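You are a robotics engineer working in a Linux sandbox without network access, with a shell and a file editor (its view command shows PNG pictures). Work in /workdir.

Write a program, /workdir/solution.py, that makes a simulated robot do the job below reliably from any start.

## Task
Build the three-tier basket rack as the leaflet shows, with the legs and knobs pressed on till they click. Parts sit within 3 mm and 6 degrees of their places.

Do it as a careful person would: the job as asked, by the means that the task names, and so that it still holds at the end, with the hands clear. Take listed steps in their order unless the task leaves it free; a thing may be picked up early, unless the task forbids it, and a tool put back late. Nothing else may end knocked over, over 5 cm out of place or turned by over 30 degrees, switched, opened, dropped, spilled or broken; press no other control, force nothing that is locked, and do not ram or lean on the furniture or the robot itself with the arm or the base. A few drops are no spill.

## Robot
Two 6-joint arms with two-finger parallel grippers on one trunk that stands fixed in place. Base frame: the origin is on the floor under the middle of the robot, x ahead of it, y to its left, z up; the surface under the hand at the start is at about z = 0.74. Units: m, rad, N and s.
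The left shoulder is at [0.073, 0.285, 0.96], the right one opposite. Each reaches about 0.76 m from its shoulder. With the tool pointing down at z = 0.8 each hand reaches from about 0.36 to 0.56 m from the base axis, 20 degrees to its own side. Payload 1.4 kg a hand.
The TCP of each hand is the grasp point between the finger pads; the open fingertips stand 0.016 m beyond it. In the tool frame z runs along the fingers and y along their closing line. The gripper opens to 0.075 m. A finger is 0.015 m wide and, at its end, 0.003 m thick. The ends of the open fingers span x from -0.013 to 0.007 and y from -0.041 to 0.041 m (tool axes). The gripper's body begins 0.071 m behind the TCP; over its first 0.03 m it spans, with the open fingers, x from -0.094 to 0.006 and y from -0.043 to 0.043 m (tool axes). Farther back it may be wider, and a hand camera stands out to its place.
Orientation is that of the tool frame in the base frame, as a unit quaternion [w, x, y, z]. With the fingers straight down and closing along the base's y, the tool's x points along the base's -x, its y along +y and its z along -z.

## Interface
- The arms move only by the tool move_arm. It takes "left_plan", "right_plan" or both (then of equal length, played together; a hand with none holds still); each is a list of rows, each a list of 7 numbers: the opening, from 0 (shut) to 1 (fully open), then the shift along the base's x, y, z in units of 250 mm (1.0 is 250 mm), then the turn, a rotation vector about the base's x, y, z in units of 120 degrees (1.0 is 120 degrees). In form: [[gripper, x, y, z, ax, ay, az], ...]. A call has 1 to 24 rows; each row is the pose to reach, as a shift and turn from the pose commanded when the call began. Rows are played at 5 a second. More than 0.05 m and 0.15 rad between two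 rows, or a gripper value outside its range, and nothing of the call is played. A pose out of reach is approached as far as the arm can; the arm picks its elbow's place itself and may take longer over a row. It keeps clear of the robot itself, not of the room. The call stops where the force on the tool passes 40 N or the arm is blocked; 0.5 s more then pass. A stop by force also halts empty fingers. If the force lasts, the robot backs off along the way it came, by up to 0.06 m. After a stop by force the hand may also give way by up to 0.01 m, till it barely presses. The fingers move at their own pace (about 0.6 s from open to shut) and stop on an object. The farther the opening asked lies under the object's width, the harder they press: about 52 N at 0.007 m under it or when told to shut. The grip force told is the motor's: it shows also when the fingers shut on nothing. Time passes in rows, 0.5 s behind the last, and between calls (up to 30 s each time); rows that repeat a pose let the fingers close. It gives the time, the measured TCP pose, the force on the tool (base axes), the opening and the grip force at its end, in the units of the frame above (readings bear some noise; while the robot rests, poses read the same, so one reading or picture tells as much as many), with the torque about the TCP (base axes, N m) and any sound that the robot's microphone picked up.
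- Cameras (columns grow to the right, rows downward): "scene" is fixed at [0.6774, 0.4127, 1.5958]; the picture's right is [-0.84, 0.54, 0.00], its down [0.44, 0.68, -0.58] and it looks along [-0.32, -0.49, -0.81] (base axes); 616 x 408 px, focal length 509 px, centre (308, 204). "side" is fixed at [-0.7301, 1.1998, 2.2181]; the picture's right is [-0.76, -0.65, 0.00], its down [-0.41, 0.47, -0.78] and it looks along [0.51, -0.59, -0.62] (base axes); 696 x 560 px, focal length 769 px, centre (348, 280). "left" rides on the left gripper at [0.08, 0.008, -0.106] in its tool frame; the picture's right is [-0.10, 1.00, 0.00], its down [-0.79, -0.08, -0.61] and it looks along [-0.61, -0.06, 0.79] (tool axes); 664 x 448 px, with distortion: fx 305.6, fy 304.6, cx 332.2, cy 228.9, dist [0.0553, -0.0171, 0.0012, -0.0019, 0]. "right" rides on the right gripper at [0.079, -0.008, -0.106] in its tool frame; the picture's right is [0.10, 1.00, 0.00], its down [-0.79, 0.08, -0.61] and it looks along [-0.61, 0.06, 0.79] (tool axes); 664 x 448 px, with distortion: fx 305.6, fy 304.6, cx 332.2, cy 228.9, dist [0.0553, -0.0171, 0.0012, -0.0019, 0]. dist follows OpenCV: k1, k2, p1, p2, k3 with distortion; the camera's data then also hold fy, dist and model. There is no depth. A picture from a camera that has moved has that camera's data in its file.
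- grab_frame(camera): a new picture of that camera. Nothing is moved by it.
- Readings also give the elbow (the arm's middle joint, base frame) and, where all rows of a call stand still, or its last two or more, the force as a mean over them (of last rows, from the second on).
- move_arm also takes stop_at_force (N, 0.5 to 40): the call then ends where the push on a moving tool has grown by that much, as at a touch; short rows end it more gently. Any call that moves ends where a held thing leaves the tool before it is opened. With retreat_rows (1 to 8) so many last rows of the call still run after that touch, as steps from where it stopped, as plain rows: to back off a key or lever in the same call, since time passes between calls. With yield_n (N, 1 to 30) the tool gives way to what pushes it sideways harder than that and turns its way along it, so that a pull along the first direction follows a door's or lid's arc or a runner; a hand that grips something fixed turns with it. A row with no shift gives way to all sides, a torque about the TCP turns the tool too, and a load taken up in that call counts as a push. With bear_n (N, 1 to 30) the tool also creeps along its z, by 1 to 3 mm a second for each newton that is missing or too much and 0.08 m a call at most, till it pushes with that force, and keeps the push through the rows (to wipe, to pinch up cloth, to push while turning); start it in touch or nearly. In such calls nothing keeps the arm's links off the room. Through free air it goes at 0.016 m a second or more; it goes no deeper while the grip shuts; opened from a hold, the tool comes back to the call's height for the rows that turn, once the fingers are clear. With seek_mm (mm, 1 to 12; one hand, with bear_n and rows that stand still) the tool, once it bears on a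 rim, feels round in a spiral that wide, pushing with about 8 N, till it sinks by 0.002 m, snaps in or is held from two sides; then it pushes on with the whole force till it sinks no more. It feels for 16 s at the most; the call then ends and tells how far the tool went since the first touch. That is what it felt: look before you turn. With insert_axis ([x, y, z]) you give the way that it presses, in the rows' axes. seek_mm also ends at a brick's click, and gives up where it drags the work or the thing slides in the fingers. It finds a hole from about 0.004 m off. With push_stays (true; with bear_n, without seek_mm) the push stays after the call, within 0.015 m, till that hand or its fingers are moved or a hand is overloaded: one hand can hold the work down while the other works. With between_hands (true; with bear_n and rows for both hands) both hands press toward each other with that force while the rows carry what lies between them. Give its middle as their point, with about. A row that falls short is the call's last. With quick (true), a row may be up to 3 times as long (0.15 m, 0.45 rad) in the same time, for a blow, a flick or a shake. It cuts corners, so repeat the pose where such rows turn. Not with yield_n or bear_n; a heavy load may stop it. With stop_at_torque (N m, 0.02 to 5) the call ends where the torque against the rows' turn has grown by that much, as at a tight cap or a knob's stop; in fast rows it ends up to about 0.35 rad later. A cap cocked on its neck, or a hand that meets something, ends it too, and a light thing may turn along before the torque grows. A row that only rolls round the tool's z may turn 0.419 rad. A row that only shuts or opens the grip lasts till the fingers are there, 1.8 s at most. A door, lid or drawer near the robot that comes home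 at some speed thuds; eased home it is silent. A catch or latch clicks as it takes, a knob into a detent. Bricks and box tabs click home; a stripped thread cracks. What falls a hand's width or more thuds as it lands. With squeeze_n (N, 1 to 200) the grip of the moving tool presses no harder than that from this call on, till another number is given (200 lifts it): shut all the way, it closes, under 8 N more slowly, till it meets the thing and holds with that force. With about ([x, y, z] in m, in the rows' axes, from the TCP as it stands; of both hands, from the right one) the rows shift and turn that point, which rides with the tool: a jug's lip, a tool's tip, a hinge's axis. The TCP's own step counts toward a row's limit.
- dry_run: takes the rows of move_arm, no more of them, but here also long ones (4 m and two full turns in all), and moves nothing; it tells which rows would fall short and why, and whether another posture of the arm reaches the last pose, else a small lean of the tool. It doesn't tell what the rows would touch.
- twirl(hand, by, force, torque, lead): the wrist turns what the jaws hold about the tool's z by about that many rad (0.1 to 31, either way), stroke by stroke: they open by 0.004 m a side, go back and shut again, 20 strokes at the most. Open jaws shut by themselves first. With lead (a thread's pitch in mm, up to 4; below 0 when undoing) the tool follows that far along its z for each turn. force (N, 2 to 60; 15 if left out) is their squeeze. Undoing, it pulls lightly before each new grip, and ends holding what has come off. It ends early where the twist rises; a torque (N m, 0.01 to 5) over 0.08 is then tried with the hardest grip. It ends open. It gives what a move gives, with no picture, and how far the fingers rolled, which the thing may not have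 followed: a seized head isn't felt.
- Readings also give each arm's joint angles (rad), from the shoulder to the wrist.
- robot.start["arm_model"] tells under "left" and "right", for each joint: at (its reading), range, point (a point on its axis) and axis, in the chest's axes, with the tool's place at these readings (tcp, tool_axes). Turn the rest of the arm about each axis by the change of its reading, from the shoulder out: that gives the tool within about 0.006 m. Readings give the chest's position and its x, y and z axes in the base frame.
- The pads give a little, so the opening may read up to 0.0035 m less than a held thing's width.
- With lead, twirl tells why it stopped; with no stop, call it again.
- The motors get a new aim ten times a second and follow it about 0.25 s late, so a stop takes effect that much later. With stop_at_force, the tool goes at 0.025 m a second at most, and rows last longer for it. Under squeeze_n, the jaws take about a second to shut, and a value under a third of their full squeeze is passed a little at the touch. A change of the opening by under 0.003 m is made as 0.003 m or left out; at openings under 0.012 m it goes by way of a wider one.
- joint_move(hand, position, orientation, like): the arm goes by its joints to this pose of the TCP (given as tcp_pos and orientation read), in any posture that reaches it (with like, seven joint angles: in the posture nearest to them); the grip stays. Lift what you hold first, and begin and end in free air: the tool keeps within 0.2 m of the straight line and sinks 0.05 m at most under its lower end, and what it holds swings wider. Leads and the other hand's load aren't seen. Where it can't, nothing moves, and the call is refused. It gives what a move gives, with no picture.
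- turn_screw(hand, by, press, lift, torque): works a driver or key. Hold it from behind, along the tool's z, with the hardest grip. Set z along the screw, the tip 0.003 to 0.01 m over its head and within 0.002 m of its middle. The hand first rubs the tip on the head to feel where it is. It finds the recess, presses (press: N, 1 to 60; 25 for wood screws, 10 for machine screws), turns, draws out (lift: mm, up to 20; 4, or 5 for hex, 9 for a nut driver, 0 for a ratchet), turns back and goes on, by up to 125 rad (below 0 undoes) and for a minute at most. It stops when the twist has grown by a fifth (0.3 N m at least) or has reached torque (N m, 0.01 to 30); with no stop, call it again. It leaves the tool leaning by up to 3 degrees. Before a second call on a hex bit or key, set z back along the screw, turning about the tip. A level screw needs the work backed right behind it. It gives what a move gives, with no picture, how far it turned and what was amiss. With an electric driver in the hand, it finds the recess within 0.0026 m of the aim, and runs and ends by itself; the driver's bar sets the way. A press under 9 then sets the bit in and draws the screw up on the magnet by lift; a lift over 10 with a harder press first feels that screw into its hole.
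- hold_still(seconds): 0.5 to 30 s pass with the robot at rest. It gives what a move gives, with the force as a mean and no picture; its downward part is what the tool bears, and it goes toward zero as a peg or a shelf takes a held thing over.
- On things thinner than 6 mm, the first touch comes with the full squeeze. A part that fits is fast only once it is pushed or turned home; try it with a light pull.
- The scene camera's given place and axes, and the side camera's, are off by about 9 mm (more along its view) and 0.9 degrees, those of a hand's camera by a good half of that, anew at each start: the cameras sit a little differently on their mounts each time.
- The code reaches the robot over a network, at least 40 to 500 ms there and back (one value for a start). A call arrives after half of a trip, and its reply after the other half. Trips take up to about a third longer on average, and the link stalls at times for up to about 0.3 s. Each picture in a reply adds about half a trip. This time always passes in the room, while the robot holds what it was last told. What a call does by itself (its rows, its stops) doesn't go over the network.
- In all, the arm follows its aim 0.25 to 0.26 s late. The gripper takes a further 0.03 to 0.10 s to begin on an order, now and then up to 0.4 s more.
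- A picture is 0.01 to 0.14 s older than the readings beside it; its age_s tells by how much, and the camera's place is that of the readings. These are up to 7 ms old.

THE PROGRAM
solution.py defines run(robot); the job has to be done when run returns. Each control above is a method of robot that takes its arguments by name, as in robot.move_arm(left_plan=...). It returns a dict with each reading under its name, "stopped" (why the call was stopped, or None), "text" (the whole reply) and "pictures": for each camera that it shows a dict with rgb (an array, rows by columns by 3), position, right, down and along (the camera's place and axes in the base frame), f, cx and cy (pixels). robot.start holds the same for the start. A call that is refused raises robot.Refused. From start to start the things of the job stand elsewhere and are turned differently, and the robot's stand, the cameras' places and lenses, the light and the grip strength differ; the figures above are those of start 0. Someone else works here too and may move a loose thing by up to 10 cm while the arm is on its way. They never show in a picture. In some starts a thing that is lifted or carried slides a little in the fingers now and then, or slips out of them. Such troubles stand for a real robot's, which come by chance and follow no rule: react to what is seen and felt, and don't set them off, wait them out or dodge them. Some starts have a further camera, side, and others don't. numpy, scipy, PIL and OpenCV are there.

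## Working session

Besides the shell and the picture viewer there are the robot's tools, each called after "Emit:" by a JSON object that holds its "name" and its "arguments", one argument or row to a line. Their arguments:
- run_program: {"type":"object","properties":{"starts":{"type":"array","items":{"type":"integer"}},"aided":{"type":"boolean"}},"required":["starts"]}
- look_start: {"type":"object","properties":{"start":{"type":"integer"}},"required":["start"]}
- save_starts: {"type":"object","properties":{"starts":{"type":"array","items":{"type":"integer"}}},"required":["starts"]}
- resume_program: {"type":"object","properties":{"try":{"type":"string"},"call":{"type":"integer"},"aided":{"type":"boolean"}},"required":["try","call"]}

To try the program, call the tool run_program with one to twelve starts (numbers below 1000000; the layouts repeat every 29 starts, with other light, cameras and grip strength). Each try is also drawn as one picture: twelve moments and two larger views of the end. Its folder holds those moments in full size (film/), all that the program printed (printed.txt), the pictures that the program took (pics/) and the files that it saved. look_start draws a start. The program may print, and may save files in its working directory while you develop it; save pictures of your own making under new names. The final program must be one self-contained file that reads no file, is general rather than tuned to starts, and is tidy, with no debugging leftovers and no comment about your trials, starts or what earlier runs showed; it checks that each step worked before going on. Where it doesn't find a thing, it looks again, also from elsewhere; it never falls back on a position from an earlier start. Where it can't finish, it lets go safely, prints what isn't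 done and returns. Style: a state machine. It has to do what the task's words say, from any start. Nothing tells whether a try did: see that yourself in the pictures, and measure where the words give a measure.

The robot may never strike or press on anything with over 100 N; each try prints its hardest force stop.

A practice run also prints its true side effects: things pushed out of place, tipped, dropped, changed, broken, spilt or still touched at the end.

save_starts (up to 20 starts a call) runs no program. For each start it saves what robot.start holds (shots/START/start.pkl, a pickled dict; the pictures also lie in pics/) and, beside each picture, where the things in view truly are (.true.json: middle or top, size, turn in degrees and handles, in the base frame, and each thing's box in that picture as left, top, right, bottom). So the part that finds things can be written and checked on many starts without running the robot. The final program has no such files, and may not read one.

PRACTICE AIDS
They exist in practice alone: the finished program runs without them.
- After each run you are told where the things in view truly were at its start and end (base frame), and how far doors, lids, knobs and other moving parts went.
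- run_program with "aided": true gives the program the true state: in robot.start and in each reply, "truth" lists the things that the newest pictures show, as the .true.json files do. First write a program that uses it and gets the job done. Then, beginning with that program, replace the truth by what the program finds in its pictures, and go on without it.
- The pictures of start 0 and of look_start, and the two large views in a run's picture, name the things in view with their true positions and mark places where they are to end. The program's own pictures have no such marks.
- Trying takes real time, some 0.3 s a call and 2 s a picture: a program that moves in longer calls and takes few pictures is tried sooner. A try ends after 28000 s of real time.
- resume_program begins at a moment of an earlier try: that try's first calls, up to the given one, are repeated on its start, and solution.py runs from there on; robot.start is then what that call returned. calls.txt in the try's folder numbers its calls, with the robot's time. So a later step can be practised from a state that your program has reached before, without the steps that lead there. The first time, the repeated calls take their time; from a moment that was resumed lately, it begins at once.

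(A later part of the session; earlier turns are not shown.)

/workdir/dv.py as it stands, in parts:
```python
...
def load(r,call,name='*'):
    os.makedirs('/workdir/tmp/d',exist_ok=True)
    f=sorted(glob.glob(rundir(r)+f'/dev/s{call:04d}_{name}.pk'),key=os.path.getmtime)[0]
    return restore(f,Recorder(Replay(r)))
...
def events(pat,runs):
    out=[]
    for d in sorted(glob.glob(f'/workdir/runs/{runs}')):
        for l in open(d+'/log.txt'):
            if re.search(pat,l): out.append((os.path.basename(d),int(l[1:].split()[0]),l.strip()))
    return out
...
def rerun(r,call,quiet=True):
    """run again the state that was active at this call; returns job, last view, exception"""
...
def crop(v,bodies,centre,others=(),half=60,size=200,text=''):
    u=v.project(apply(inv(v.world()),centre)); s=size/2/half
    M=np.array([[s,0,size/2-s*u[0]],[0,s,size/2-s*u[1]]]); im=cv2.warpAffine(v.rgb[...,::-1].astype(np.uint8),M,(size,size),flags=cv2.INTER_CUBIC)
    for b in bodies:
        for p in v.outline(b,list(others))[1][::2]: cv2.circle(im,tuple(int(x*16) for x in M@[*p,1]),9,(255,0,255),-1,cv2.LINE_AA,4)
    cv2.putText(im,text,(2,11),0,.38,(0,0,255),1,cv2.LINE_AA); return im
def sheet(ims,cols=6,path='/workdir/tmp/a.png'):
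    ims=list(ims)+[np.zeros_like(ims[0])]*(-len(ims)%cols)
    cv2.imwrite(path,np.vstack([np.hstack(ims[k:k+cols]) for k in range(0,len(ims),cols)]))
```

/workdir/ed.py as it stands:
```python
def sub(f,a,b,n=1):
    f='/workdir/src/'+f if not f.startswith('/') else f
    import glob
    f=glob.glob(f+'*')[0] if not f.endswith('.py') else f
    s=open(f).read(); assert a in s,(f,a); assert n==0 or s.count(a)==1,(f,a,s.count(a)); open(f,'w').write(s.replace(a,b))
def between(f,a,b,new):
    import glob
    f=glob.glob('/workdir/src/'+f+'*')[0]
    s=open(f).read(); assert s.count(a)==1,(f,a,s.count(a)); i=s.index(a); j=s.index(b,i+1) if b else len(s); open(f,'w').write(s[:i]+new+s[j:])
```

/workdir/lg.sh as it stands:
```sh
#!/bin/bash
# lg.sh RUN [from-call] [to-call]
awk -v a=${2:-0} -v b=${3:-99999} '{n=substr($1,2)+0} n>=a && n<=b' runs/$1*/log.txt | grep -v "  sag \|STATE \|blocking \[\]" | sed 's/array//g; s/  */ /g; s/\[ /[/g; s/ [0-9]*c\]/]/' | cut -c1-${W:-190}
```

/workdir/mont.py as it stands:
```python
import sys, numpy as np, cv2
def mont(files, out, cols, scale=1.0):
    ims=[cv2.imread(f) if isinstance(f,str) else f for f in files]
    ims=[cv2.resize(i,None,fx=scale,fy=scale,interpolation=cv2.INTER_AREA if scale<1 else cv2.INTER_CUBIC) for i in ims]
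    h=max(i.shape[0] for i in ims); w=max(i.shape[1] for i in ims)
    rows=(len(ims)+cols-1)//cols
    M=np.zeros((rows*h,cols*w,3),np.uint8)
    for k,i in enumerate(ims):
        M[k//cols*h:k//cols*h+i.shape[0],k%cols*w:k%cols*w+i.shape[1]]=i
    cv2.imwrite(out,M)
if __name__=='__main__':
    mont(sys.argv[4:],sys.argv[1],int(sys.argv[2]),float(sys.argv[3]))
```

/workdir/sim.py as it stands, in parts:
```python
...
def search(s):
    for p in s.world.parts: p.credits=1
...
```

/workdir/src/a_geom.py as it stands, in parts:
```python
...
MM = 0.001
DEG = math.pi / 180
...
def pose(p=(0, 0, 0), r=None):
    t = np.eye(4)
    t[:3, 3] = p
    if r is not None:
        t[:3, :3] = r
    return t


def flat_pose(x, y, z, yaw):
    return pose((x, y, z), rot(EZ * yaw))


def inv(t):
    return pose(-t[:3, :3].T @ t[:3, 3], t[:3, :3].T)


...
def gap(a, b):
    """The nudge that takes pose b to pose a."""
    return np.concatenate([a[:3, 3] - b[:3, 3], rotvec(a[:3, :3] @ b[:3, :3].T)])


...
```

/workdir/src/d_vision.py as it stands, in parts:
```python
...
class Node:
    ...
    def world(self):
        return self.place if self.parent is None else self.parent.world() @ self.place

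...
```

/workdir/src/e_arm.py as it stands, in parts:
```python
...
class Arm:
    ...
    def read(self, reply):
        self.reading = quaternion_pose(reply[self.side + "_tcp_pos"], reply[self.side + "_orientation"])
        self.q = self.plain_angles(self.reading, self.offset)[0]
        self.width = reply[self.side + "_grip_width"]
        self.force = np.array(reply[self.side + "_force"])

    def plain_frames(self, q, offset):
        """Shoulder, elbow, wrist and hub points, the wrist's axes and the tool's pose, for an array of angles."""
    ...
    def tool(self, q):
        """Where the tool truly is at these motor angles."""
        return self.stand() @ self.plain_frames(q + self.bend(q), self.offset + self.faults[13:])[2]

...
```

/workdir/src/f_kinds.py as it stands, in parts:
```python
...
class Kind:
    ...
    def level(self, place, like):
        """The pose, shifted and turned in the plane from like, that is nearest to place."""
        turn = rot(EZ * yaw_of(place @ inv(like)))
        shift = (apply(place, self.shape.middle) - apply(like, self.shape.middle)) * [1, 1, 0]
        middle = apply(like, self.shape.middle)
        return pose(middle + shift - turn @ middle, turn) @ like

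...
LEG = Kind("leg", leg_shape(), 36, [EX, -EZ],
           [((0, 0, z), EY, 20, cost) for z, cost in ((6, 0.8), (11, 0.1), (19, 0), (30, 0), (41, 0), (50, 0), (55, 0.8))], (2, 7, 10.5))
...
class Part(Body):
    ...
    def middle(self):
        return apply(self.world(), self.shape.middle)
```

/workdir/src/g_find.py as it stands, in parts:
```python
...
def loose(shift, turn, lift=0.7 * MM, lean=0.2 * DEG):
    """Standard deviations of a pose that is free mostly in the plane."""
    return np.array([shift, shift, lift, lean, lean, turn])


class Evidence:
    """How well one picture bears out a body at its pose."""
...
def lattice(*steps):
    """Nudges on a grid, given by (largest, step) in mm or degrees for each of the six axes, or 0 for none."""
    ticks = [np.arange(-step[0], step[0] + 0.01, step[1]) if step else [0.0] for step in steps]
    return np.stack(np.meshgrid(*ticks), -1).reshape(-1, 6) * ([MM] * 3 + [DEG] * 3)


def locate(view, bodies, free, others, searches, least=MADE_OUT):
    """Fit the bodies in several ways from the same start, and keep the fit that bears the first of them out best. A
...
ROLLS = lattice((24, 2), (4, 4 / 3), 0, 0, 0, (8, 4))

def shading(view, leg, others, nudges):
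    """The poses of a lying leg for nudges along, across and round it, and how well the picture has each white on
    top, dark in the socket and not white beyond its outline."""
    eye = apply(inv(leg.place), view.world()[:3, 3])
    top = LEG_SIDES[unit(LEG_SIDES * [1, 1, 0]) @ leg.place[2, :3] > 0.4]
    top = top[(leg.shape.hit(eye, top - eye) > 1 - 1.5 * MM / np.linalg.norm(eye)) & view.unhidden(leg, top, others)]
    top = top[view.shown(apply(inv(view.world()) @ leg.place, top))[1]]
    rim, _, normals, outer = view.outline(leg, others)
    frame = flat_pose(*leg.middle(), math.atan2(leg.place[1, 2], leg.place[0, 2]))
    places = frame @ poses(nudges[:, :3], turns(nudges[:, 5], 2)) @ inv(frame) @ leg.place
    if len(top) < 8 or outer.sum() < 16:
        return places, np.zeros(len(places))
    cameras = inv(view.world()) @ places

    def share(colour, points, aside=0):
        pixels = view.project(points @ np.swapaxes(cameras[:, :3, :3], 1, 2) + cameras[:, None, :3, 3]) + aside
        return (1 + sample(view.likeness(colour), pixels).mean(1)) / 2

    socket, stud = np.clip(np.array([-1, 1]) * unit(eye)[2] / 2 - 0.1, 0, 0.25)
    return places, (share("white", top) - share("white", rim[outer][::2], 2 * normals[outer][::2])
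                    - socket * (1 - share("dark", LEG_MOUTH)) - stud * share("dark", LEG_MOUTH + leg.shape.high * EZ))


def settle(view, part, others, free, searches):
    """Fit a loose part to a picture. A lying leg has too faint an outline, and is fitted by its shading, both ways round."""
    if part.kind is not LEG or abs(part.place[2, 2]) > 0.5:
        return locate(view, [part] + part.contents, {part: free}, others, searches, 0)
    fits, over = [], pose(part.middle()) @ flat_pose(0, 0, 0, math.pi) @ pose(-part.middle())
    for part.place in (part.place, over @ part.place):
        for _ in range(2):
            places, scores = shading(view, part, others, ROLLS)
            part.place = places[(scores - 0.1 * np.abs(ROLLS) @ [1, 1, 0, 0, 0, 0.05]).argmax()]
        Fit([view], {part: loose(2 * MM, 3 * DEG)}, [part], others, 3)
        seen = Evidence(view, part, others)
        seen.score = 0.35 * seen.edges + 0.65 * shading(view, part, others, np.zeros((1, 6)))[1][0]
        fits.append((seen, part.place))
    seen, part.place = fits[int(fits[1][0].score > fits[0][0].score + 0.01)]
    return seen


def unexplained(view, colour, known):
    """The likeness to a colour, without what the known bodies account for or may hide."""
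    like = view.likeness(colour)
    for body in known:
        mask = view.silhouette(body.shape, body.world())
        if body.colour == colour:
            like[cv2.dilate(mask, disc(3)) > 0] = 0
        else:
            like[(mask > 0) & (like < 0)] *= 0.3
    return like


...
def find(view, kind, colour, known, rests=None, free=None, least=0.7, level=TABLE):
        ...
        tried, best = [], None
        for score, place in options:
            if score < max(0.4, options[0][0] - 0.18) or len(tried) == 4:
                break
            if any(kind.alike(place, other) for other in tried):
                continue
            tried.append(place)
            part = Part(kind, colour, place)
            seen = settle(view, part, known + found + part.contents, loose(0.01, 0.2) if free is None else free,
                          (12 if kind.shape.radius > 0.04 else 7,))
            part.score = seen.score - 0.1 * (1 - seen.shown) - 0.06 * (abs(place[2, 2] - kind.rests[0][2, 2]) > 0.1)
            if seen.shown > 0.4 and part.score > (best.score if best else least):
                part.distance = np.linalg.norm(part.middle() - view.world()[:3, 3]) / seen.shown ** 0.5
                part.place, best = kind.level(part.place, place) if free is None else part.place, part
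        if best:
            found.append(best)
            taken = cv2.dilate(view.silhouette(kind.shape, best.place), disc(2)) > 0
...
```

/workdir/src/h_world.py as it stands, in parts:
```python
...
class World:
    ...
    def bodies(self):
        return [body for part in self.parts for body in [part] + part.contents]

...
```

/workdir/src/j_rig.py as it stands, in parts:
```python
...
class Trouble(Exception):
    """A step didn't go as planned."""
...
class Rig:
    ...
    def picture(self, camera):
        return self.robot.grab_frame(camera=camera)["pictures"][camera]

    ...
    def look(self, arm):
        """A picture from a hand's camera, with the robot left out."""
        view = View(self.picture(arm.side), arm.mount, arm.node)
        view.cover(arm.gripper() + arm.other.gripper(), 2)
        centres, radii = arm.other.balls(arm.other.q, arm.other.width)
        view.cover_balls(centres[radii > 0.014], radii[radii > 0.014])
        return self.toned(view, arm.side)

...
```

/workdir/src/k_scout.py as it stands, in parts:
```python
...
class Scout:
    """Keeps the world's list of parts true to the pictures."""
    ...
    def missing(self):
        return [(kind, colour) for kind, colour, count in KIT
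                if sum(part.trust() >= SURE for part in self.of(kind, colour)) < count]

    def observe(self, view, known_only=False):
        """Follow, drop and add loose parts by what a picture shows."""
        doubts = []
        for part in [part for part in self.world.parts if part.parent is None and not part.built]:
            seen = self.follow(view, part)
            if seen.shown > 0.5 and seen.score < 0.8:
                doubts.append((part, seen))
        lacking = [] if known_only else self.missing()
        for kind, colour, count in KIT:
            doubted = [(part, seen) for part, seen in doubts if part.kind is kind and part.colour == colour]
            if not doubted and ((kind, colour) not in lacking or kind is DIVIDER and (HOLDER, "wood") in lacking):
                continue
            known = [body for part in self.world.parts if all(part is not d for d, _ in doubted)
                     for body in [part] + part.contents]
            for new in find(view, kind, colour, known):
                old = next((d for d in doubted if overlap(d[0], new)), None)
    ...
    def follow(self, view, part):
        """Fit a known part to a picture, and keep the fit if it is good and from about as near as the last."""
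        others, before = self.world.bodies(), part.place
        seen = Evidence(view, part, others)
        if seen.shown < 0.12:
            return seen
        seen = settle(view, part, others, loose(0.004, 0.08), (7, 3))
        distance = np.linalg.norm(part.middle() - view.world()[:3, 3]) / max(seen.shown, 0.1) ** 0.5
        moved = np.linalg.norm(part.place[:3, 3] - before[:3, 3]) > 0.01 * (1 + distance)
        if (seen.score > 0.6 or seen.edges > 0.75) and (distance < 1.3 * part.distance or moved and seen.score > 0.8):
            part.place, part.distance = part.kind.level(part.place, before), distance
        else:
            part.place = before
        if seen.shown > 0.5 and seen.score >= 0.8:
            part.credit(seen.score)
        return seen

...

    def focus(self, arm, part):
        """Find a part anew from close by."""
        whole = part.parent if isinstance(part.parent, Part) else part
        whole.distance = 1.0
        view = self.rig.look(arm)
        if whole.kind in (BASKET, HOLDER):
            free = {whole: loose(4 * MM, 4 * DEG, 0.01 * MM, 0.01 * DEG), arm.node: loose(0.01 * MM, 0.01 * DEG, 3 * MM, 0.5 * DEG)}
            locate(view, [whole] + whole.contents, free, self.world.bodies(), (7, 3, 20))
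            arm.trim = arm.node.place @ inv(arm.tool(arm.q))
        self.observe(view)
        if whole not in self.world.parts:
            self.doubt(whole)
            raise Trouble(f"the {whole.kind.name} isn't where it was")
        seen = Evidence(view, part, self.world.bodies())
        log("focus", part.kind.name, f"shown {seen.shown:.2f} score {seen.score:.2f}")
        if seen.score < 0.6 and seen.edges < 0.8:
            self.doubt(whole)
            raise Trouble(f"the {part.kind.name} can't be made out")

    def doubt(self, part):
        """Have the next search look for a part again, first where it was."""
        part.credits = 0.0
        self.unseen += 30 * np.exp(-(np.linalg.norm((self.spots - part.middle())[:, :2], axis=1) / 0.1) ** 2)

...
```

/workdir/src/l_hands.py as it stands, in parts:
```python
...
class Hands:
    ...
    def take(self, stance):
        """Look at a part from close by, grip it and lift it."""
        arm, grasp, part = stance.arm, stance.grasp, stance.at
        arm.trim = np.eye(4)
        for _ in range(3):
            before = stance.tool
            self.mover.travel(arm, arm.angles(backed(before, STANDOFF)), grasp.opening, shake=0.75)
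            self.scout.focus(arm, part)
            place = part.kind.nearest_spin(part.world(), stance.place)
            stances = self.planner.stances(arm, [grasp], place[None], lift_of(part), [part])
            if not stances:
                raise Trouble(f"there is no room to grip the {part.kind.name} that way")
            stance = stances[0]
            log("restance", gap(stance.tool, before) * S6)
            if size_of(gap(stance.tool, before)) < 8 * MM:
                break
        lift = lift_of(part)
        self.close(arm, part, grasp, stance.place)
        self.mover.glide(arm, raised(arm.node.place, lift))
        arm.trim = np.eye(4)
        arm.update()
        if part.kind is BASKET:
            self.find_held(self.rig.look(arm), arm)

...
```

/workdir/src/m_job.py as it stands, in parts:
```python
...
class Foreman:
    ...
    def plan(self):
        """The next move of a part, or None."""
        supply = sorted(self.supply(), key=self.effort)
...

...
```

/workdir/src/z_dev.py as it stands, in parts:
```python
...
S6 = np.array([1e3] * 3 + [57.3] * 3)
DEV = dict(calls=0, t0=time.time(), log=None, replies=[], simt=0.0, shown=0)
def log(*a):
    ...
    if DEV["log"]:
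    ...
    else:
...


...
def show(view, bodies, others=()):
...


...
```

View /workdir/tmp/a.png

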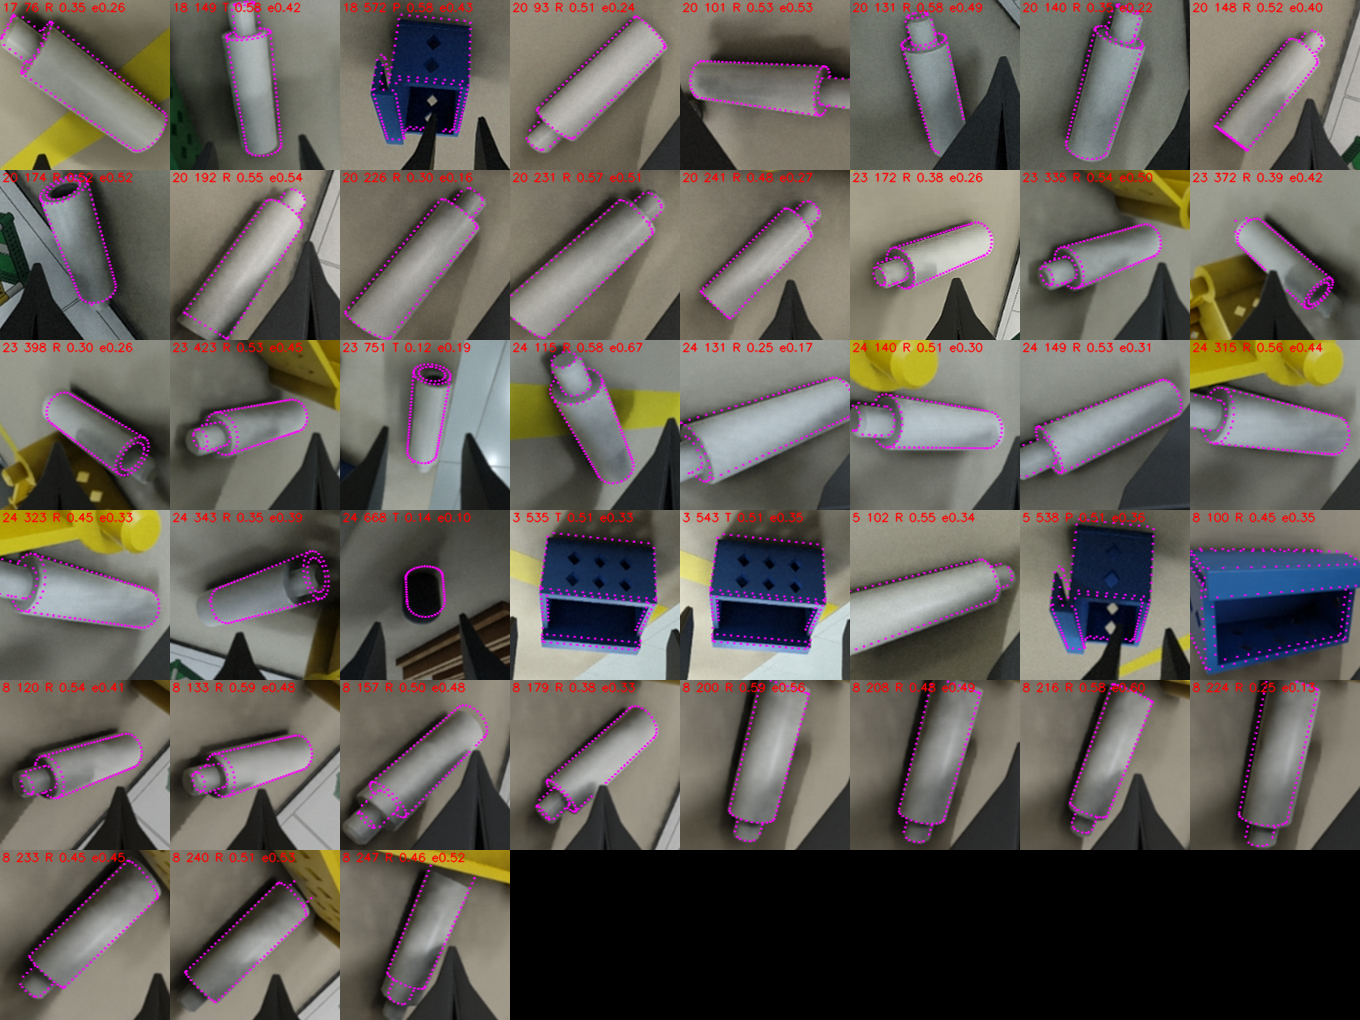

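```bash
cd /workdir && cat > e1.py <<'E'
from ed import *
between('g_','def settle(view','def unexplained',"""def settle(view, part, others, free, searches):
    \"\"\"Fit a loose part to a picture. A lying leg has too faint an outline, and is fitted by its shading, both ways round.\"\"\"
    if part.kind is not LEG or abs(part.place[2, 2]) > 0.5:
        return locate(view, [part] + part.contents, free, others, searches, 0)
    fits, priors = [], [node.place for node in free]
    for turn in (0, math.pi):
        part.place = pose(part.middle()) @ flat_pose(0, 0, 0, turn) @ pose(-part.middle()) @ part.place
        for _ in range(2):
            places, scores = shading(view, part, others, ROLLS)
            part.place = places[(scores - 0.1 * np.abs(ROLLS) @ [1, 1, 0, 0, 0, 0.05]).argmax()]
        seen = locate(view, [part], {**free, part: np.minimum(free[part], loose(2 * MM, 3 * DEG))}, others, (3, NUDGES), 0)
        seen.score = 0.35 * seen.edges + 0.65 * shading(view, part, others, np.zeros((1, 6)))[1][0]
        fits.append((seen, [node.place for node in free]))
        for node, prior in zip(free, priors):
            node.place = prior
    seen, places = fits[int(fits[1][0].score > fits[0][0].score + 0.01)]
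    for node, place in zip(free, places):
        node.place = place
    return seen


""")
sub('g_',"\n\n\ndef shading","\nNUDGES = lattice((4, 1), (4, 1), 0, 0, 0, (6, 2))\n\n\ndef shading")
sub('g_',"known + found + part.contents, loose(0.01, 0.2) if free is None else free,","known + found + part.contents, {part: loose(0.01, 0.2) if free is None else free},")
sub('k_',"seen = settle(view, part, others, loose(0.004, 0.08), (7, 3))","seen = settle(view, part, others, {part: loose(0.004, 0.08)}, (7, 3))")
between('k_','    def focus(self','    def doubt(self',"""    def focus(self, arm, part, least=0.6):
        \"\"\"Find a part anew from close by, and by it how high the hand is.\"\"\"
        whole, view = part.parent if isinstance(part.parent, Part) else part, self.rig.look(arm)
        free = {whole: loose(4 * MM, 4 * DEG, 0.01 * MM, 0.01 * DEG), arm.node: loose(0.01 * MM, 0.01 * DEG, 3 * MM, 0.5 * DEG)}
        priors = whole.place, arm.node.place
        seen = settle(view, whole, self.world.bodies(), free, (7, 3, 20, 30))
        log("focus", part.kind.name, f"shown {seen.shown:.2f} score {seen.score:.2f} edges {seen.edges:.2f}", gap(whole.place, priors[0]) * S6, gap(arm.node.place, priors[1]) * S6)
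        show(view, [whole] + whole.contents, self.world.bodies())
        if max(seen.score, seen.edges) < least:
            whole.place, arm.node.place = priors
            self.observe(view)
            self.doubt(whole)
            raise Trouble(f"the {whole.kind.name} can't be made out where it was")
        whole.place, whole.distance = whole.kind.level(whole.place, priors[0]), 0.2
        arm.trim = arm.node.place @ inv(arm.tool(arm.q))
        self.observe(view, whole)
        if part is not whole and (seen := Evidence(view, part, self.world.bodies())).score < least and seen.edges < 0.8:
            raise Trouble(f"the {part.kind.name} can't be made out in its holder")

""")
sub('k_','def observe(self, view, known_only=False):\n        """Follow, drop and add loose parts by what a picture shows."""','def observe(self, view, fitted=None):\n        """Follow, drop and add loose parts by what a picture shows; one may have been fitted to it already."""')
sub('k_',"if part.parent is None and not part.built]:","if part.parent is None and not part.built and part is not fitted]:")
sub('k_',"lacking = [] if known_only else self.missing()","lacking = self.missing()")
sub('l_',"""        self.scout.focus(arm, part)
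        strokes =""","""        self.scout.focus(arm, part, 0.4)
        strokes =""")
E
python3 e1.py; grep -n "known_only\|observe(" src/*.py; cat > t10.py <<'E'
exec(open('dv.py').read())
ims=[]; rows=[]
class Done(Exception): pass
_focus=Scout.focus
def focus(s,arm,part,least=.6):
    if DEV['calls']+1==TARGET:
        ob=s.observe; s.observe=lambda *a:None
        try: _focus(s,arm,part,0)
        finally: raise SystemExit
    _focus(s,arm,part,0)
Scout.focus=focus
for r,call,l in events(sys.argv[1],'023*'):
    TARGET=call
    job,views,err=rerun(r,call); part=job.plan.take.at
    f=[x for x in job.text.split('\n') if x.startswith(f'[{call} ') and 'focus' in x]
    if not f: print('skip',r,call,err); continue
    v=views[-1]; sc,e=map(float,re.search(r'score (\S+) edges (\S+)',f[0]).groups()); dz=np.array(re.findall(r'\[([^\]]*)\]',f[0])[-1].split(),float)
    rows.append((part.kind.name,sc,e,dz[2]))
    ims.append(crop(v,[part],part.middle(),job.world.bodies(),85,170,f"{r[9:]} {call} {sc:.2f} e{e:.2f} z{dz[2]:.0f}"))
sheet(ims,8); print(len(ims))
E
python3 t10.py "PRINT the (leg|cup|knob) can't be made out"
```

```text
src/k_scout.py:31:    def observe(self, view, fitted=None):
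src/k_scout.py:164:            self.observe(view)
src/k_scout.py:190:            self.observe(view)
src/k_scout.py:195:        self.observe(view, whole)
src/k_scout.py:233:            self.observe(view)
src/l_hands.py:106:        self.scout.observe(self.rig.look(arm))
43
```

View /workdir/tmp/a.png

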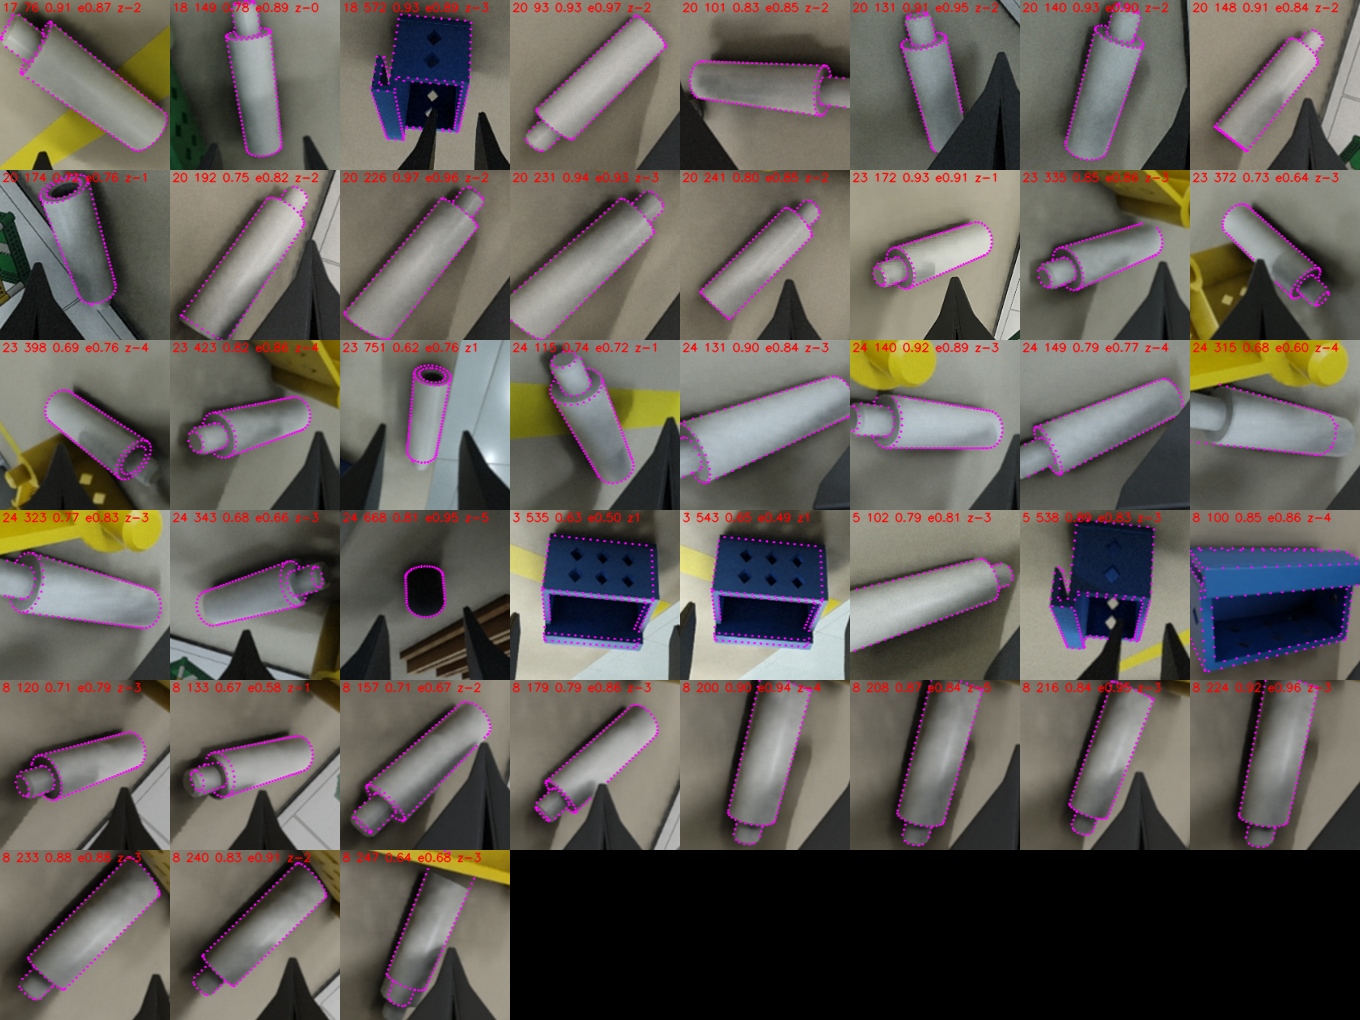

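```bash
cd /workdir && cat > t11.py <<'E'
exec(open('dv.py').read())
rows=[]; ims=[]
_focus=Scout.focus
def focus(s,arm,part,least=.6):
    if DEV['calls']+1==TARGET:
        s.observe=lambda *a:None; s.arm=arm; s.trim=arm.trim.copy()
        try: _focus(s,arm,part,0)
        finally: raise SystemExit
    _focus(s,arm,part,0)
Scout.focus=focus
for r,call,l in events('focus ',sys.argv[1]):
    TARGET=call
    job,views,err=rerun(r,call); part=job.plan.take.at
    f=[x for x in job.text.split('\n') if x.startswith(f'[{call} ') and 'focus' in x]
    if not f: continue
    v=views[-1]; sc,e=map(float,re.search(r'score (\S+) edges (\S+)',f[0]).groups()); d=[np.array(x.split(),float) for x in re.findall(r'\[([^\]]*)\]',f[0])[-2:]]
    arm=job.scout.arm; hub=arm.plain_frames(arm.q,arm.offset)[0][3]; t=arm.tool(arm.q)
    rows.append((r,call,part.kind.name,sc,e,(arm.node.place[2,3]-t[2,3])*1e3,np.linalg.norm((hub-arm.foot)[:2]),np.linalg.norm((t[:3,3]-arm.foot)[:2]),arm.side,np.abs(d[0][:2]).max(),d[0][5],arm.q))
    if min(sc,e)<0.68: ims.append(crop(v,[part],part.middle(),job.world.bodies(),85 if part.shape.radius<.05 else 200,170,f"{r[9:]} {call} {sc:.2f} e{e:.2f} z{d[1][2]:.0f}"))
pickle.dump((rows,ims),open(sys.argv[2],'wb'))
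E
(python3 t11.py '023_start[2]*' tmp/f1.pk & python3 t11.py '023_start[1358]*' tmp/f2.pk; wait); cat > t12.py <<'E'
exec(open('dv.py').read())
rows=[];ims=[]
for f in ('tmp/f1.pk','tmp/f2.pk'): a,b=pickle.load(open(f,'rb')); rows+=a; ims+=b
print(len(rows),len(ims))
R=np.array([(r[5],r[6],r[7],r[4]) for r in rows]); ok=R[:,3]>.7
for lo in np.arange(.24,.7,.05):
    m=ok&(R[:,2]>lo)&(R[:,2]<lo+.05)
    if m.any(): print(f'{lo:.2f} n{m.sum()} dz {R[m,0].mean():.1f} sd {R[m,0].std():.1f}')
for k in ('leg','knob','cup','basket','divider'):
    A=np.array([(r[3],r[4],r[5]) for r in rows if r[2]==k]); print(k,len(A),np.percentile(A[:,0],[0,5,50]),np.percentile(A[:,1],[0,5,50]),A[:,2].mean(),A[:,2].std())
sheet(ims[:40],8)
E
python3 t12.py
```

```text
298 14
0.24 n12 dz 0.4 sd 0.6
0.29 n28 dz -0.4 sd 0.9
0.34 n43 dz -0.4 sd 1.0
0.39 n46 dz -0.4 sd 1.1
0.44 n29 dz -0.6 sd 1.1
0.49 n27 dz -1.6 sd 1.2
0.54 n28 dz -1.7 sd 1.3
0.59 n14 dz -1.5 sd 1.2
0.64 n35 dz -2.2 sd 1.2
0.69 n20 dz -2.8 sd 1.5
leg 168 [0.62 0.69 0.9 ] [0.58 0.7  0.88] -1.301545652446691 1.4116069169520715
knob 38 [0.66 0.73 0.93] [0.73 0.78 0.99] -0.11119475019583687 1.3750338184973436
cup 37 [0.63 0.81 0.93] [0.49 0.73 0.91] -0.9477391547599976 1.2816570505561606
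basket 37 [0.77 0.8  0.88] [0.65 0.7  0.86] -1.5976623431872172 1.5072977305641875
divider 18 [0.79 0.81 0.95] [0.67 0.72 0.81] -0.369238598132778 0.38798546015244095
```

View /workdir/tmp/a.png

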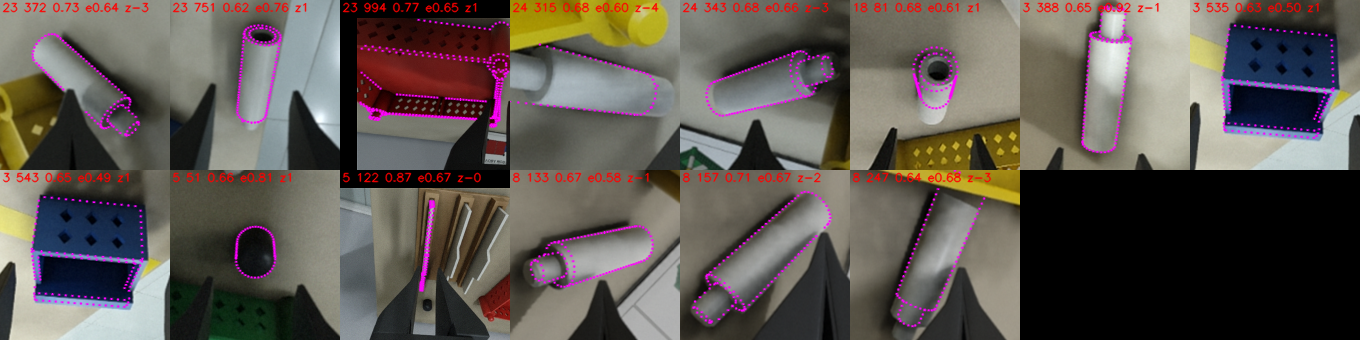

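```bash
cd /workdir && python3 - <<'E'
from ed import *
sub('k_',"free, (7, 3, 20, 30))","free, (7, 3, NUDGES, 20, 30))")
E
grep -n "PLAN yellow" runs/023_start17/log.txt | head -2 | cut -c1-60;  W=170 ./lg.sh 023_start17 205 275; ls runs/023_start17/dev/v02[2-6]*
```

```text
263:[256 626s 41c] PLAN yellow basket l c1.2 at[652. 107. 77
281:[272 662s 41c] PLAN yellow basket l c0.0 at[ 293.  336. 
[208 517s] held leg shown 0.76 score 0.64 edges 0.94 [2.58 0.43 -1.49 -0.01 -0.09 -0.53]
[208 517s] rack shown 0.27 score 0.87 edges 0.79 [([0.6 , 4.05, 0. , 0. , 0. , 0.03]), ([-0.15, -1.01, -1.7 , -0.03, -0.04, -0.06])]
[210 521s] held leg shown 0.77 score 0.65 edges 0.95 [-0.03 0.01 -0.02 0.01 0.19 -0.04]
[210 521s] rack shown 0.32 score 0.91 edges 0.85 [([0.29, 0.5 , 0. , -0. , -0. , -0.07]), ([-0.07, -0.13, -0.08, 0.03, 0.07, -0.01])]
[210 521s] aligned [-1.98 -2.7 -3.25 -0.6 0.55 0. ]
[212 525s] held leg shown 0.77 score 0.62 edges 0.91 [-0.2 0. 0.01 -0.01 0.79 0.03]
[212 525s] rack shown 0.33 score 0.88 edges 0.81 [([-0.02, -0.38, -0. , -0. , -0. , -0.3 ]), ([0.01, 0.09, 0.5 , 0.04, 0.03, 0.01])]
[212 525s] aligned [-1.32 -1.58 0.13 -1. 0.95 0. ]
[214 528s] held leg shown 0.77 score 0.59 edges 0.89 [0.05 0.02 -0.07 -0.02 0.25 0.03]
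[214 528s] rack shown 0.31 score 0.93 edges 0.88 [([0.04, -0.51, 0. , -0. , 0. , 0.15]), ([-0.01, 0.13, -0.18, 0.08, -0.05, 0. ])]
[214 528s] aligned [0.43 0.12 1.14 -0.35 0.31 0. ]
[215 532s] down [0.76 2.02 4.04 0.42 -0.43 -0. ] [1.5 0.7 2.3]
[216 534s] nudged [-0.03 -0.09 1.9 -0.02 0.07 -0. ] [-0.4 0.8 -0.4]
[217 534s] rack shown 0.30 score 0.95 edges 0.91 [([0.06, 0.3 , 0. , 0. , 0. , -0.17]), ([-0.02, -0.07, -0. , -0.03, -0.06, -0. ])]
[217 534s] seen [-0.53 -1.01 1.97 -0.03 0.05 0. ]
[218 539s] TEXT heard: snap
[218 539s] pressed 19 1 [-1.35 -2.16 0.33 -0.46 0.24 0. ]
[220 542s] PLAN white leg l c1.1 at[418. 264. 760.] tilt27 -> SEAT l c1.2 at[402. -111. 834.] tilt63 grasp [-11. 0. 52.] [0.89 0. -0.45]
[223 553s] focus leg shown 1.00 score 0.99
[223 553s] restance [0.33 0.34 0. 0. -0. 0.07]
[224 556s] at grasp [-0.44 0.67 0.04 -0.06 -0.26 0.19]
[225 558s] closed 18.700000000000003 20.0
[230 570s] held leg shown 0.77 score 0.74 edges 0.88 [1.8 0.02 1.55 -0.4 -1.3 0.74]
[230 570s] rack shown 0.18 score 0.92 edges 0.87 [([-1.72, -4.26, 0. , -0. , 0. , 0.22]), ([0.43, 1.07, -0.74, 0.14, -0.14, 0.02])]
[232 574s] held leg shown 0.77 score 0.38 edges 0.95 [-0.24 -0.03 0.09 0.05 0.73 -0.05]
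[232 574s] rack shown 0.24 score 0.87 edges 0.79 [([-0.36, 0.41, 0. , -0. , 0. , -0.14]), ([0.09, -0.1 , -0.31, -0.01, -0.06, -0.01])]
[232 574s] aligned [-0.66 1.73 -2.74 0.65 0.8 -0. ]
[234 578s] held leg shown 0.77 score 0.38 edges 0.96 [-0.01 -0. 0.01 0.04 0.08 -0.07]
[234 578s] rack shown 0.24 score 0.88 edges 0.80 [([-0.25, 0.42, 0. , -0. , 0. , -0.22]), ([0.06, -0.1 , -0.17, 0.05, -0.03, -0. ])]
[234 578s] aligned [-0.51 1.16 -1.91 0.2 0.38 -0. ]
[236 581s] held leg shown 0.77 score 0.76 edges 0.95 [0.04 0. -0.03 0.02 -0.1 -0.05]
[236 581s] rack shown 0.24 score 0.87 edges 0.78 [([0.08, 0.22, 0. , 0. , 0. , -0.17]), ([-0.02, -0.05, -0.14, -0.03, -0.08, 0. ])]
[236 581s] aligned [-0.4 1.37 -1.2 -0.13 0.02 0. ]
[237 584s] down [3.37 -3.84 8.36 -1.07 -0.83 0. ] [0. 1.8 2.2]
[238 587s] nudged [-0.61 0.52 1.72 0.19 0.01 -0. ] [-0.5 0.5 0.3]
[239 587s] rack shown 0.26 score 0.89 edges 0.82 [([-0.56, 0.7 , 0. , 0. , 0. , -0.58]), ([0.14, -0.17, -0.14, -0.02, -0.07, -0. ])]
[239 587s] seen [0.9 -0.9 1.61 0.19 -0.05 -0. ]
[240 592s] TEXT heard: snap
[240 592s] pressed 19 1 [0.49 -0.91 0.24 0.48 0.11 -0. ]
[242 595s] aside knob 4.6858886398807185
[242 595s] PLAN black knob r c0.6 at[419. -158. 762.] tilt9 -> spot r c0.7 at[588. -272. 762.] tilt9 grasp [-1. 0. 22.] [-0.16 0. -0.99]
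[245 604s] focus knob shown 1.00 score 0.93
[245 604s] restance [-1.51 -1.73 0. 0. 0. 0. ]
[246 608s] at grasp [-0.23 -1.01 1.66 0.09 -0.02 -0.2 ]
[247 609s] closed 20.7 21.6
[251 618s] held knob shown 0.48 score 0.94 edges 0.90 [1.39 0.23 -0.63 -0.04 -7.13 -0.01]
[253 622s] laid [2.27 0.1 5.78 0.08 -0.45 0. ]
[256 626s] focus knob shown 1.00 score 0.92
[256 626s] PLAN yellow basket l c1.2 at[652. 107. 771.] tilt36 -> SEAT l c0.8 at[404. 3. 872.] tilt36 grasp [35. 63. 31.] [-0.59 0. -0.81]
[259 636s] focus basket shown 0.75 score 0.92
[259 636s] restance [-1.16 -1.86 -0. -0. -0. 0.07]
[260 640s] at grasp [-0.08 -0.61 -0.96 -0.07 -0.46 0.16]
[261 641s] closed 2.4 3.0
[263 642s] held basket shown 0.48 score 0.88 edges 0.81 [-0.76 -0.23 0.53 -0.19 -0.03 -0.03]
[266 650s] held basket shown 0.48 score 0.88 edges 0.80 [0.07 0.02 -0.03 0.12 0.03 0.09]
[267 650s] peek [46, 94, 1, 33, 13, 16, 0, 14]
[269 655s] held basket shown 0.48 score 0.87 edges 0.78 [-0. 0. -0.05 0.03 -0.01 -0.02]
[269 655s] rack shown 0.02 score 0.21 edges 0.21 [([0., 0., 0., 0., 0., 0.]), ([0., 0., 0., 0., 0., 0.])]
[269 655s] PRINT the green basket isn't where it was
[272 662s] refound 0 0.8431370164043431 [1.53 0.3 0. 0. -0. 0.34]
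[272 662s] PLAN yellow basket l c0.0 at[293. 336. 1073.] tilt13 -> SEAT l c0.4 at[406. 4. 871.] tilt36 grasp [36. 62. 30.] [-0.59 0. -0.8 ]
[275 669s] held basket shown 0.48 score 0.87 edges 0.78 [-0.04 -0.01 0.1 -0.03 0.01 -0. ]
runs/023_start17/dev/v0230_19.jpg
runs/023_start17/dev/v0232_20.jpg
runs/023_start17/dev/v0234_21.jpg
runs/023_start17/dev/v0236_22.jpg
runs/023_start17/dev/v0239_23.jpg
runs/023_start17/dev/v0266_24.jpg
runs/023_start17/dev/v0269_25.jpg
```

View /workdir/runs/023_start17/dev/v0269_25.jpg

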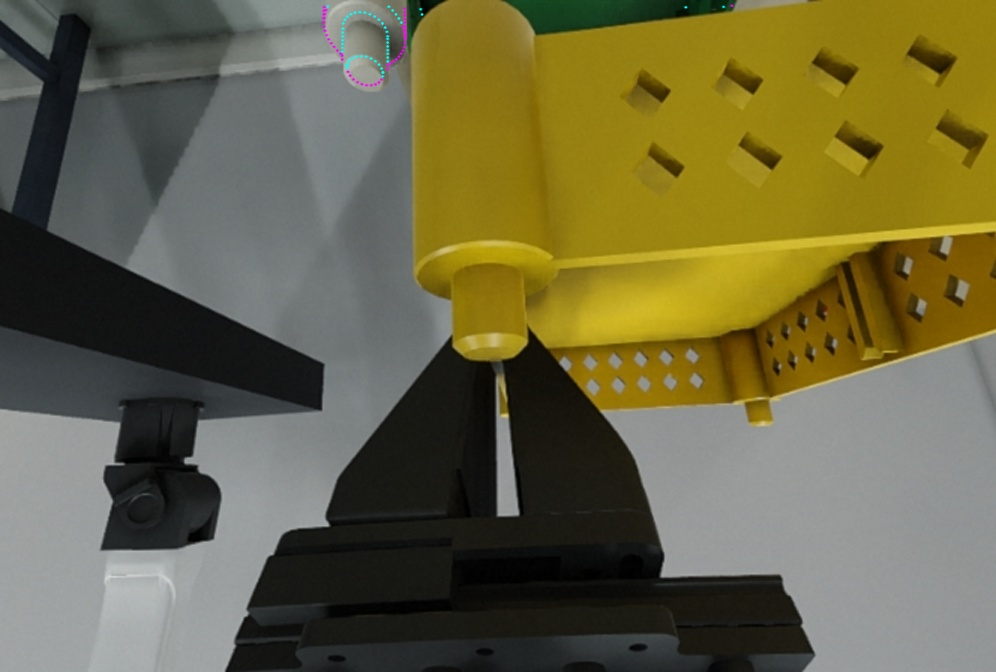

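```bash
cd /workdir && grep -h "peek\|PLAN \(yellow\|red\).*SEAT" runs/023*/log.txt runs/019*/log.txt | grep -v "c0.0" | sed 's/.*PLAN//; s/.*peek/   peek/; s/at\[[^]]*\]//g' | cut -c1-130 | uniq | head -70; grep -h -A3 "peek" runs/023*/log.txt | grep rack | cut -c1-70 | sed 's/.*rack//' | tr '\n' ';' | sed 's/\[([^;]*;/;/g'
```

```text
 yellow basket l c1.2  tilt36 ->  SEAT l c0.8  tilt36 grasp [35. 63. 31.] [-0.59  0.   -0.81]
   peek [46, 94, 1, 33, 13, 16, 0, 14]
   peek [45, 95, 0, 32, 13, 16, 0, 15]
   peek [45, 94, 0, 31, 12, 16, 0, 15]
   peek [44, 94, 1, 32, 13, 16, 0, 15]
   peek [43, 94, 1, 32, 13, 16, 0, 14]
   peek [43, 94, 1, 33, 14, 16, 0, 12]
   peek [43, 94, 1, 32, 14, 16, 0, 12]
   peek [43, 94, 1, 32, 14, 16, 0, 11]
   peek [44, 94, 1, 32, 14, 16, 0, 11]
 yellow basket l c0.5  tilt18 ->  SEAT l c0.5  tilt18 grasp [93.  2. 32.] [ 0.   -0.31 -0.95]
   peek [142, 8, 22, 68, 203, 612, 396, 349]
 red basket r c0.5  tilt27 ->  SEAT r c0.6  tilt27 grasp [93. -4. 31.] [ 0.    0.45 -0.89]
   peek [244, 485, 547, 765, 359, 321, 236, 194]
 yellow basket l c0.5  tilt18 ->  SEAT l c0.5  tilt18 grasp [93.  2. 32.] [ 0.   -0.31 -0.95]
   peek [201, 66, 156, 246, 374, 796, 550, 406]
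 red basket r c0.6  tilt27 ->  SEAT r c0.6  tilt27 grasp [93. -4. 31.] [ 0.    0.45 -0.89]
   peek [131, 381, 415, 579, 355, 101, 91, 58]
 yellow basket l c0.6  tilt18 ->  SEAT l c0.5  tilt18 grasp [93.  2. 32.] [ 0.   -0.31 -0.95]
   peek [77, 54, 117, 224, 218, 738, 510]
 yellow basket l c0.6  tilt27 ->  SEAT l c0.6  tilt27 grasp [93.  3. 31.] [ 0.   -0.45 -0.89]
   peek [137, 35, 39, 53, 241, 530, 392, 355]
 red basket r c1.0  tilt45 ->  SEAT r c2.1  tilt45 grasp [35. 63. 30.] [-0.71  0.   -0.71]
   peek [566, 708, 855]
 yellow basket l c0.5  tilt18 ->  SEAT l c0.5  tilt18 grasp [93.  2. 32.] [ 0.   -0.31 -0.95]
 yellow basket l c0.8  tilt36 ->  SEAT l c0.7  tilt36 grasp [93.  3. 31.] [ 0.   -0.59 -0.81]
 yellow basket l c0.9  tilt36 ->  SEAT l c0.9  tilt36 grasp [-36.  63.  31.] [ 0.59  0.   -0.81]
   peek [156, 151, 621, 463, 476]
 red basket r c0.7  tilt27 ->  SEAT r c0.6  tilt27 grasp [93. -4. 31.] [ 0.    0.45 -0.89]
   peek [210, 396, 434, 598, 369, 139, 119, 73]
 yellow basket l c0.5  tilt18 ->  SEAT l c0.5  tilt18 grasp [93.  2. 32.] [ 0.   -0.31 -0.95]
   peek [267, 71, 190, 268, 538, 840, 577]
 red basket r c0.7  tilt27 ->  SEAT r c0.6  tilt27 grasp [93. -4. 31.] [ 0.    0.45 -0.89]
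   peek [124, 338, 382, 506, 212, 42, 22, 23]
 yellow basket l c0.5  tilt10 ->  SEAT l c0.4  tilt10 grasp [93.  2. 32.] [ 0.   -0.17 -0.98]
   peek [141, 106, 373, 238, 104, 718, 843, 420]
 red basket r c0.6  tilt30 ->  SEAT r c0.6  tilt30 grasp [93. -4. 31.] [ 0.    0.5  -0.87]
   peek [234, 418, 430, 577, 329, 128, 94, 114]
 yellow basket l c1.5  tilt40 ->  SEAT l c1.3  tilt40 grasp [ 93. -27.  31.] [ 0.   -0.64 -0.77]
 yellow basket l c2.5  tilt40 ->  SEAT l c1.3  tilt40 grasp [ 93. -27.  31.] [ 0.   -0.64 -0.77]
 yellow basket l c3.5  tilt40 ->  SEAT l c1.3  tilt40 grasp [ 93. -27.  31.] [ 0.   -0.64 -0.77]
 yellow basket l c4.5  tilt40 ->  SEAT l c1.3  tilt40 grasp [ 93. -27.  31.] [ 0.   -0.64 -0.77]
 yellow basket l c5.5  tilt40 ->  SEAT l c1.3  tilt40 grasp [ 93. -27.  31.] [ 0.   -0.64 -0.77]
 yellow basket l c6.4  tilt40 ->  SEAT l c1.3  tilt40 grasp [ 93. -27.  31.] [ 0.   -0.64 -0.77]
 yellow basket l c7.5  tilt40 ->  SEAT l c1.3  tilt40 grasp [ 93. -27.  31.] [ 0.   -0.64 -0.77]
 yellow basket l c8.5  tilt40 ->  SEAT l c1.3  tilt40 grasp [ 93. -27.  31.] [ 0.   -0.64 -0.77]
 yellow basket l c9.4  tilt40 ->  SEAT l c1.3  tilt40 grasp [ 93. -27.  31.] [ 0.   -0.64 -0.77]
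 yellow basket l c10.5  tilt40 ->  SEAT l c1.3  tilt40 grasp [ 93. -27.  31.] [ 0.   -0.64 -0.77]
 yellow basket l c11.4  tilt40 ->  SEAT l c1.3  tilt40 grasp [ 93. -27.  31.] [ 0.   -0.64 -0.77]
 yellow basket l c12.5  tilt40 ->  SEAT l c1.3  tilt40 grasp [ 93. -27.  31.] [ 0.   -0.64 -0.77]
 yellow basket l c0.9  tilt40 ->  SEAT l c1.3  tilt40 grasp [-36.  63.  31.] [ 0.64  0.   -0.77]
   peek [73, 539, 451, 359]
 yellow basket l c0.5  tilt20 ->  SEAT l c0.5  tilt20 grasp [93.  2. 32.] [ 0.   -0.34 -0.94]
   peek [22, 64, 130, 321, 539]
 red basket r c0.7  tilt30 ->  SEAT r c0.6  tilt30 grasp [93. -4. 31.] [ 0.    0.5  -0.87]
 red basket r c0.8  tilt40 ->  SEAT r c0.8  tilt40 grasp [93.  3. 31.] [ 0.   -0.64 -0.77]
   peek [243, 167, 294, 363, 258]
 yellow basket l c0.5  tilt20 ->  SEAT l c0.5  tilt20 grasp [93.  2. 32.] [ 0.   -0.34 -0.94]
 yellow basket l c0.7  tilt10 ->  SEAT l c0.6  tilt10 grasp [34. 63. 32.] [-0.17  0.   -0.98]
 yellow basket l c0.8  tilt10 ->  SEAT l c0.6  tilt10 grasp [-30.  63.  32.] [-0.17  0.   -0.98]
 yellow basket l c1.5  tilt20 ->  SEAT l c0.5  tilt20 grasp [93.  2. 32.] [ 0.   -0.34 -0.94]
 yellow basket l c1.4  tilt10 ->  SEAT l c0.9  tilt10 grasp [60. 63. 32.] [-0.17  0.   -0.98]
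 yellow basket l c1.7  tilt20 ->  SEAT l c0.6  tilt20 grasp [-30.  63.  32.] [-0.34  0.   -0.94]
 yellow basket l c1.7  tilt20 ->  SEAT l c1.0  tilt20 grasp [93. 32. 32.] [ 0.   -0.34 -0.94]
 yellow basket l c2.1  tilt10 ->  SEAT l c0.6  tilt10 grasp [34. 63. 32.] [-0.17  0.   -0.98]
 yellow basket l c1.9  tilt10 ->  SEAT l c0.9  tilt10 grasp [-56.  63.  32.] [-0.17  0.   -0.98]
 yellow basket l c1.8  tilt30 ->  SEAT l c1.1  tilt30 grasp [ 93. -27.  31.] [ 0.   -0.5  -0.87]
 yellow basket l c2.3  tilt50 ->  SEAT l c0.9  tilt50 grasp [93.  3. 30.] [ 0.   -0.77 -0.64]
 yellow basket l c2.3  tilt40 ->  SEAT l c1.0  tilt40 grasp [35. 63. 31.] [-0.64  0.   -0.77]
 yellow basket l c0.7  tilt20 ->  SEAT l c0.5  tilt20 grasp [93.  2. 32.] [ 0.   -0.34 -0.94]
 shown 0.02 score 0.21 edges 0.21 [array([0., 0.,; shown 0.00 score 0.00 edges 0.00 [array([0., 0.,; shown 0.02 score 0.26 edges 0.20 [array([0., 0.,; shown 0.00 score 0.00 edges 0.00 [array([0., 0.,; shown 0.00 score 0.00 edges 0.00 [array([0., 0.,; shown 0.00 score 0.00 edges 0.00 [array([0., 0.,; shown 0.00 score 0.00 edges 0.00 [array([0., 0.,; shown 0.00 score 0.00 edges 0.00 [array([0., 0.,; shown 0.00 score 0.00 edges 0.00 [array([0., 0.,; shown 0.19 score 0.90 edges 0.84 [array([ 1.82, ; shown 0.24 score 0.88 edges 0.79 [array([ 0.71,; shown 0.26 score 0.82 edges 0.74 [array([ 1.27, ; shown 0.14 score 0.90 edges 0.84 [array([ 0.44,; shown 0.24 score 0.91 edges 0.84 [array([-0.56; shown 0.13 score 0.85 edges 0.85 [array([ 2.59, ; shown 0.23 score 0.92 edges 0.89 [array([ 4.  ; shown 0.18 score 0.90 edges 0.83 [array([ 1.63, ; shown 0.15 score 0.90 edges 0.83 [array([-0.58, ; shown 0.29 score 0.84 edges 0.73 [array([-0.66, ; shown 0.13 score 0.90 edges 0.85 [array([-0.1 , ;
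```

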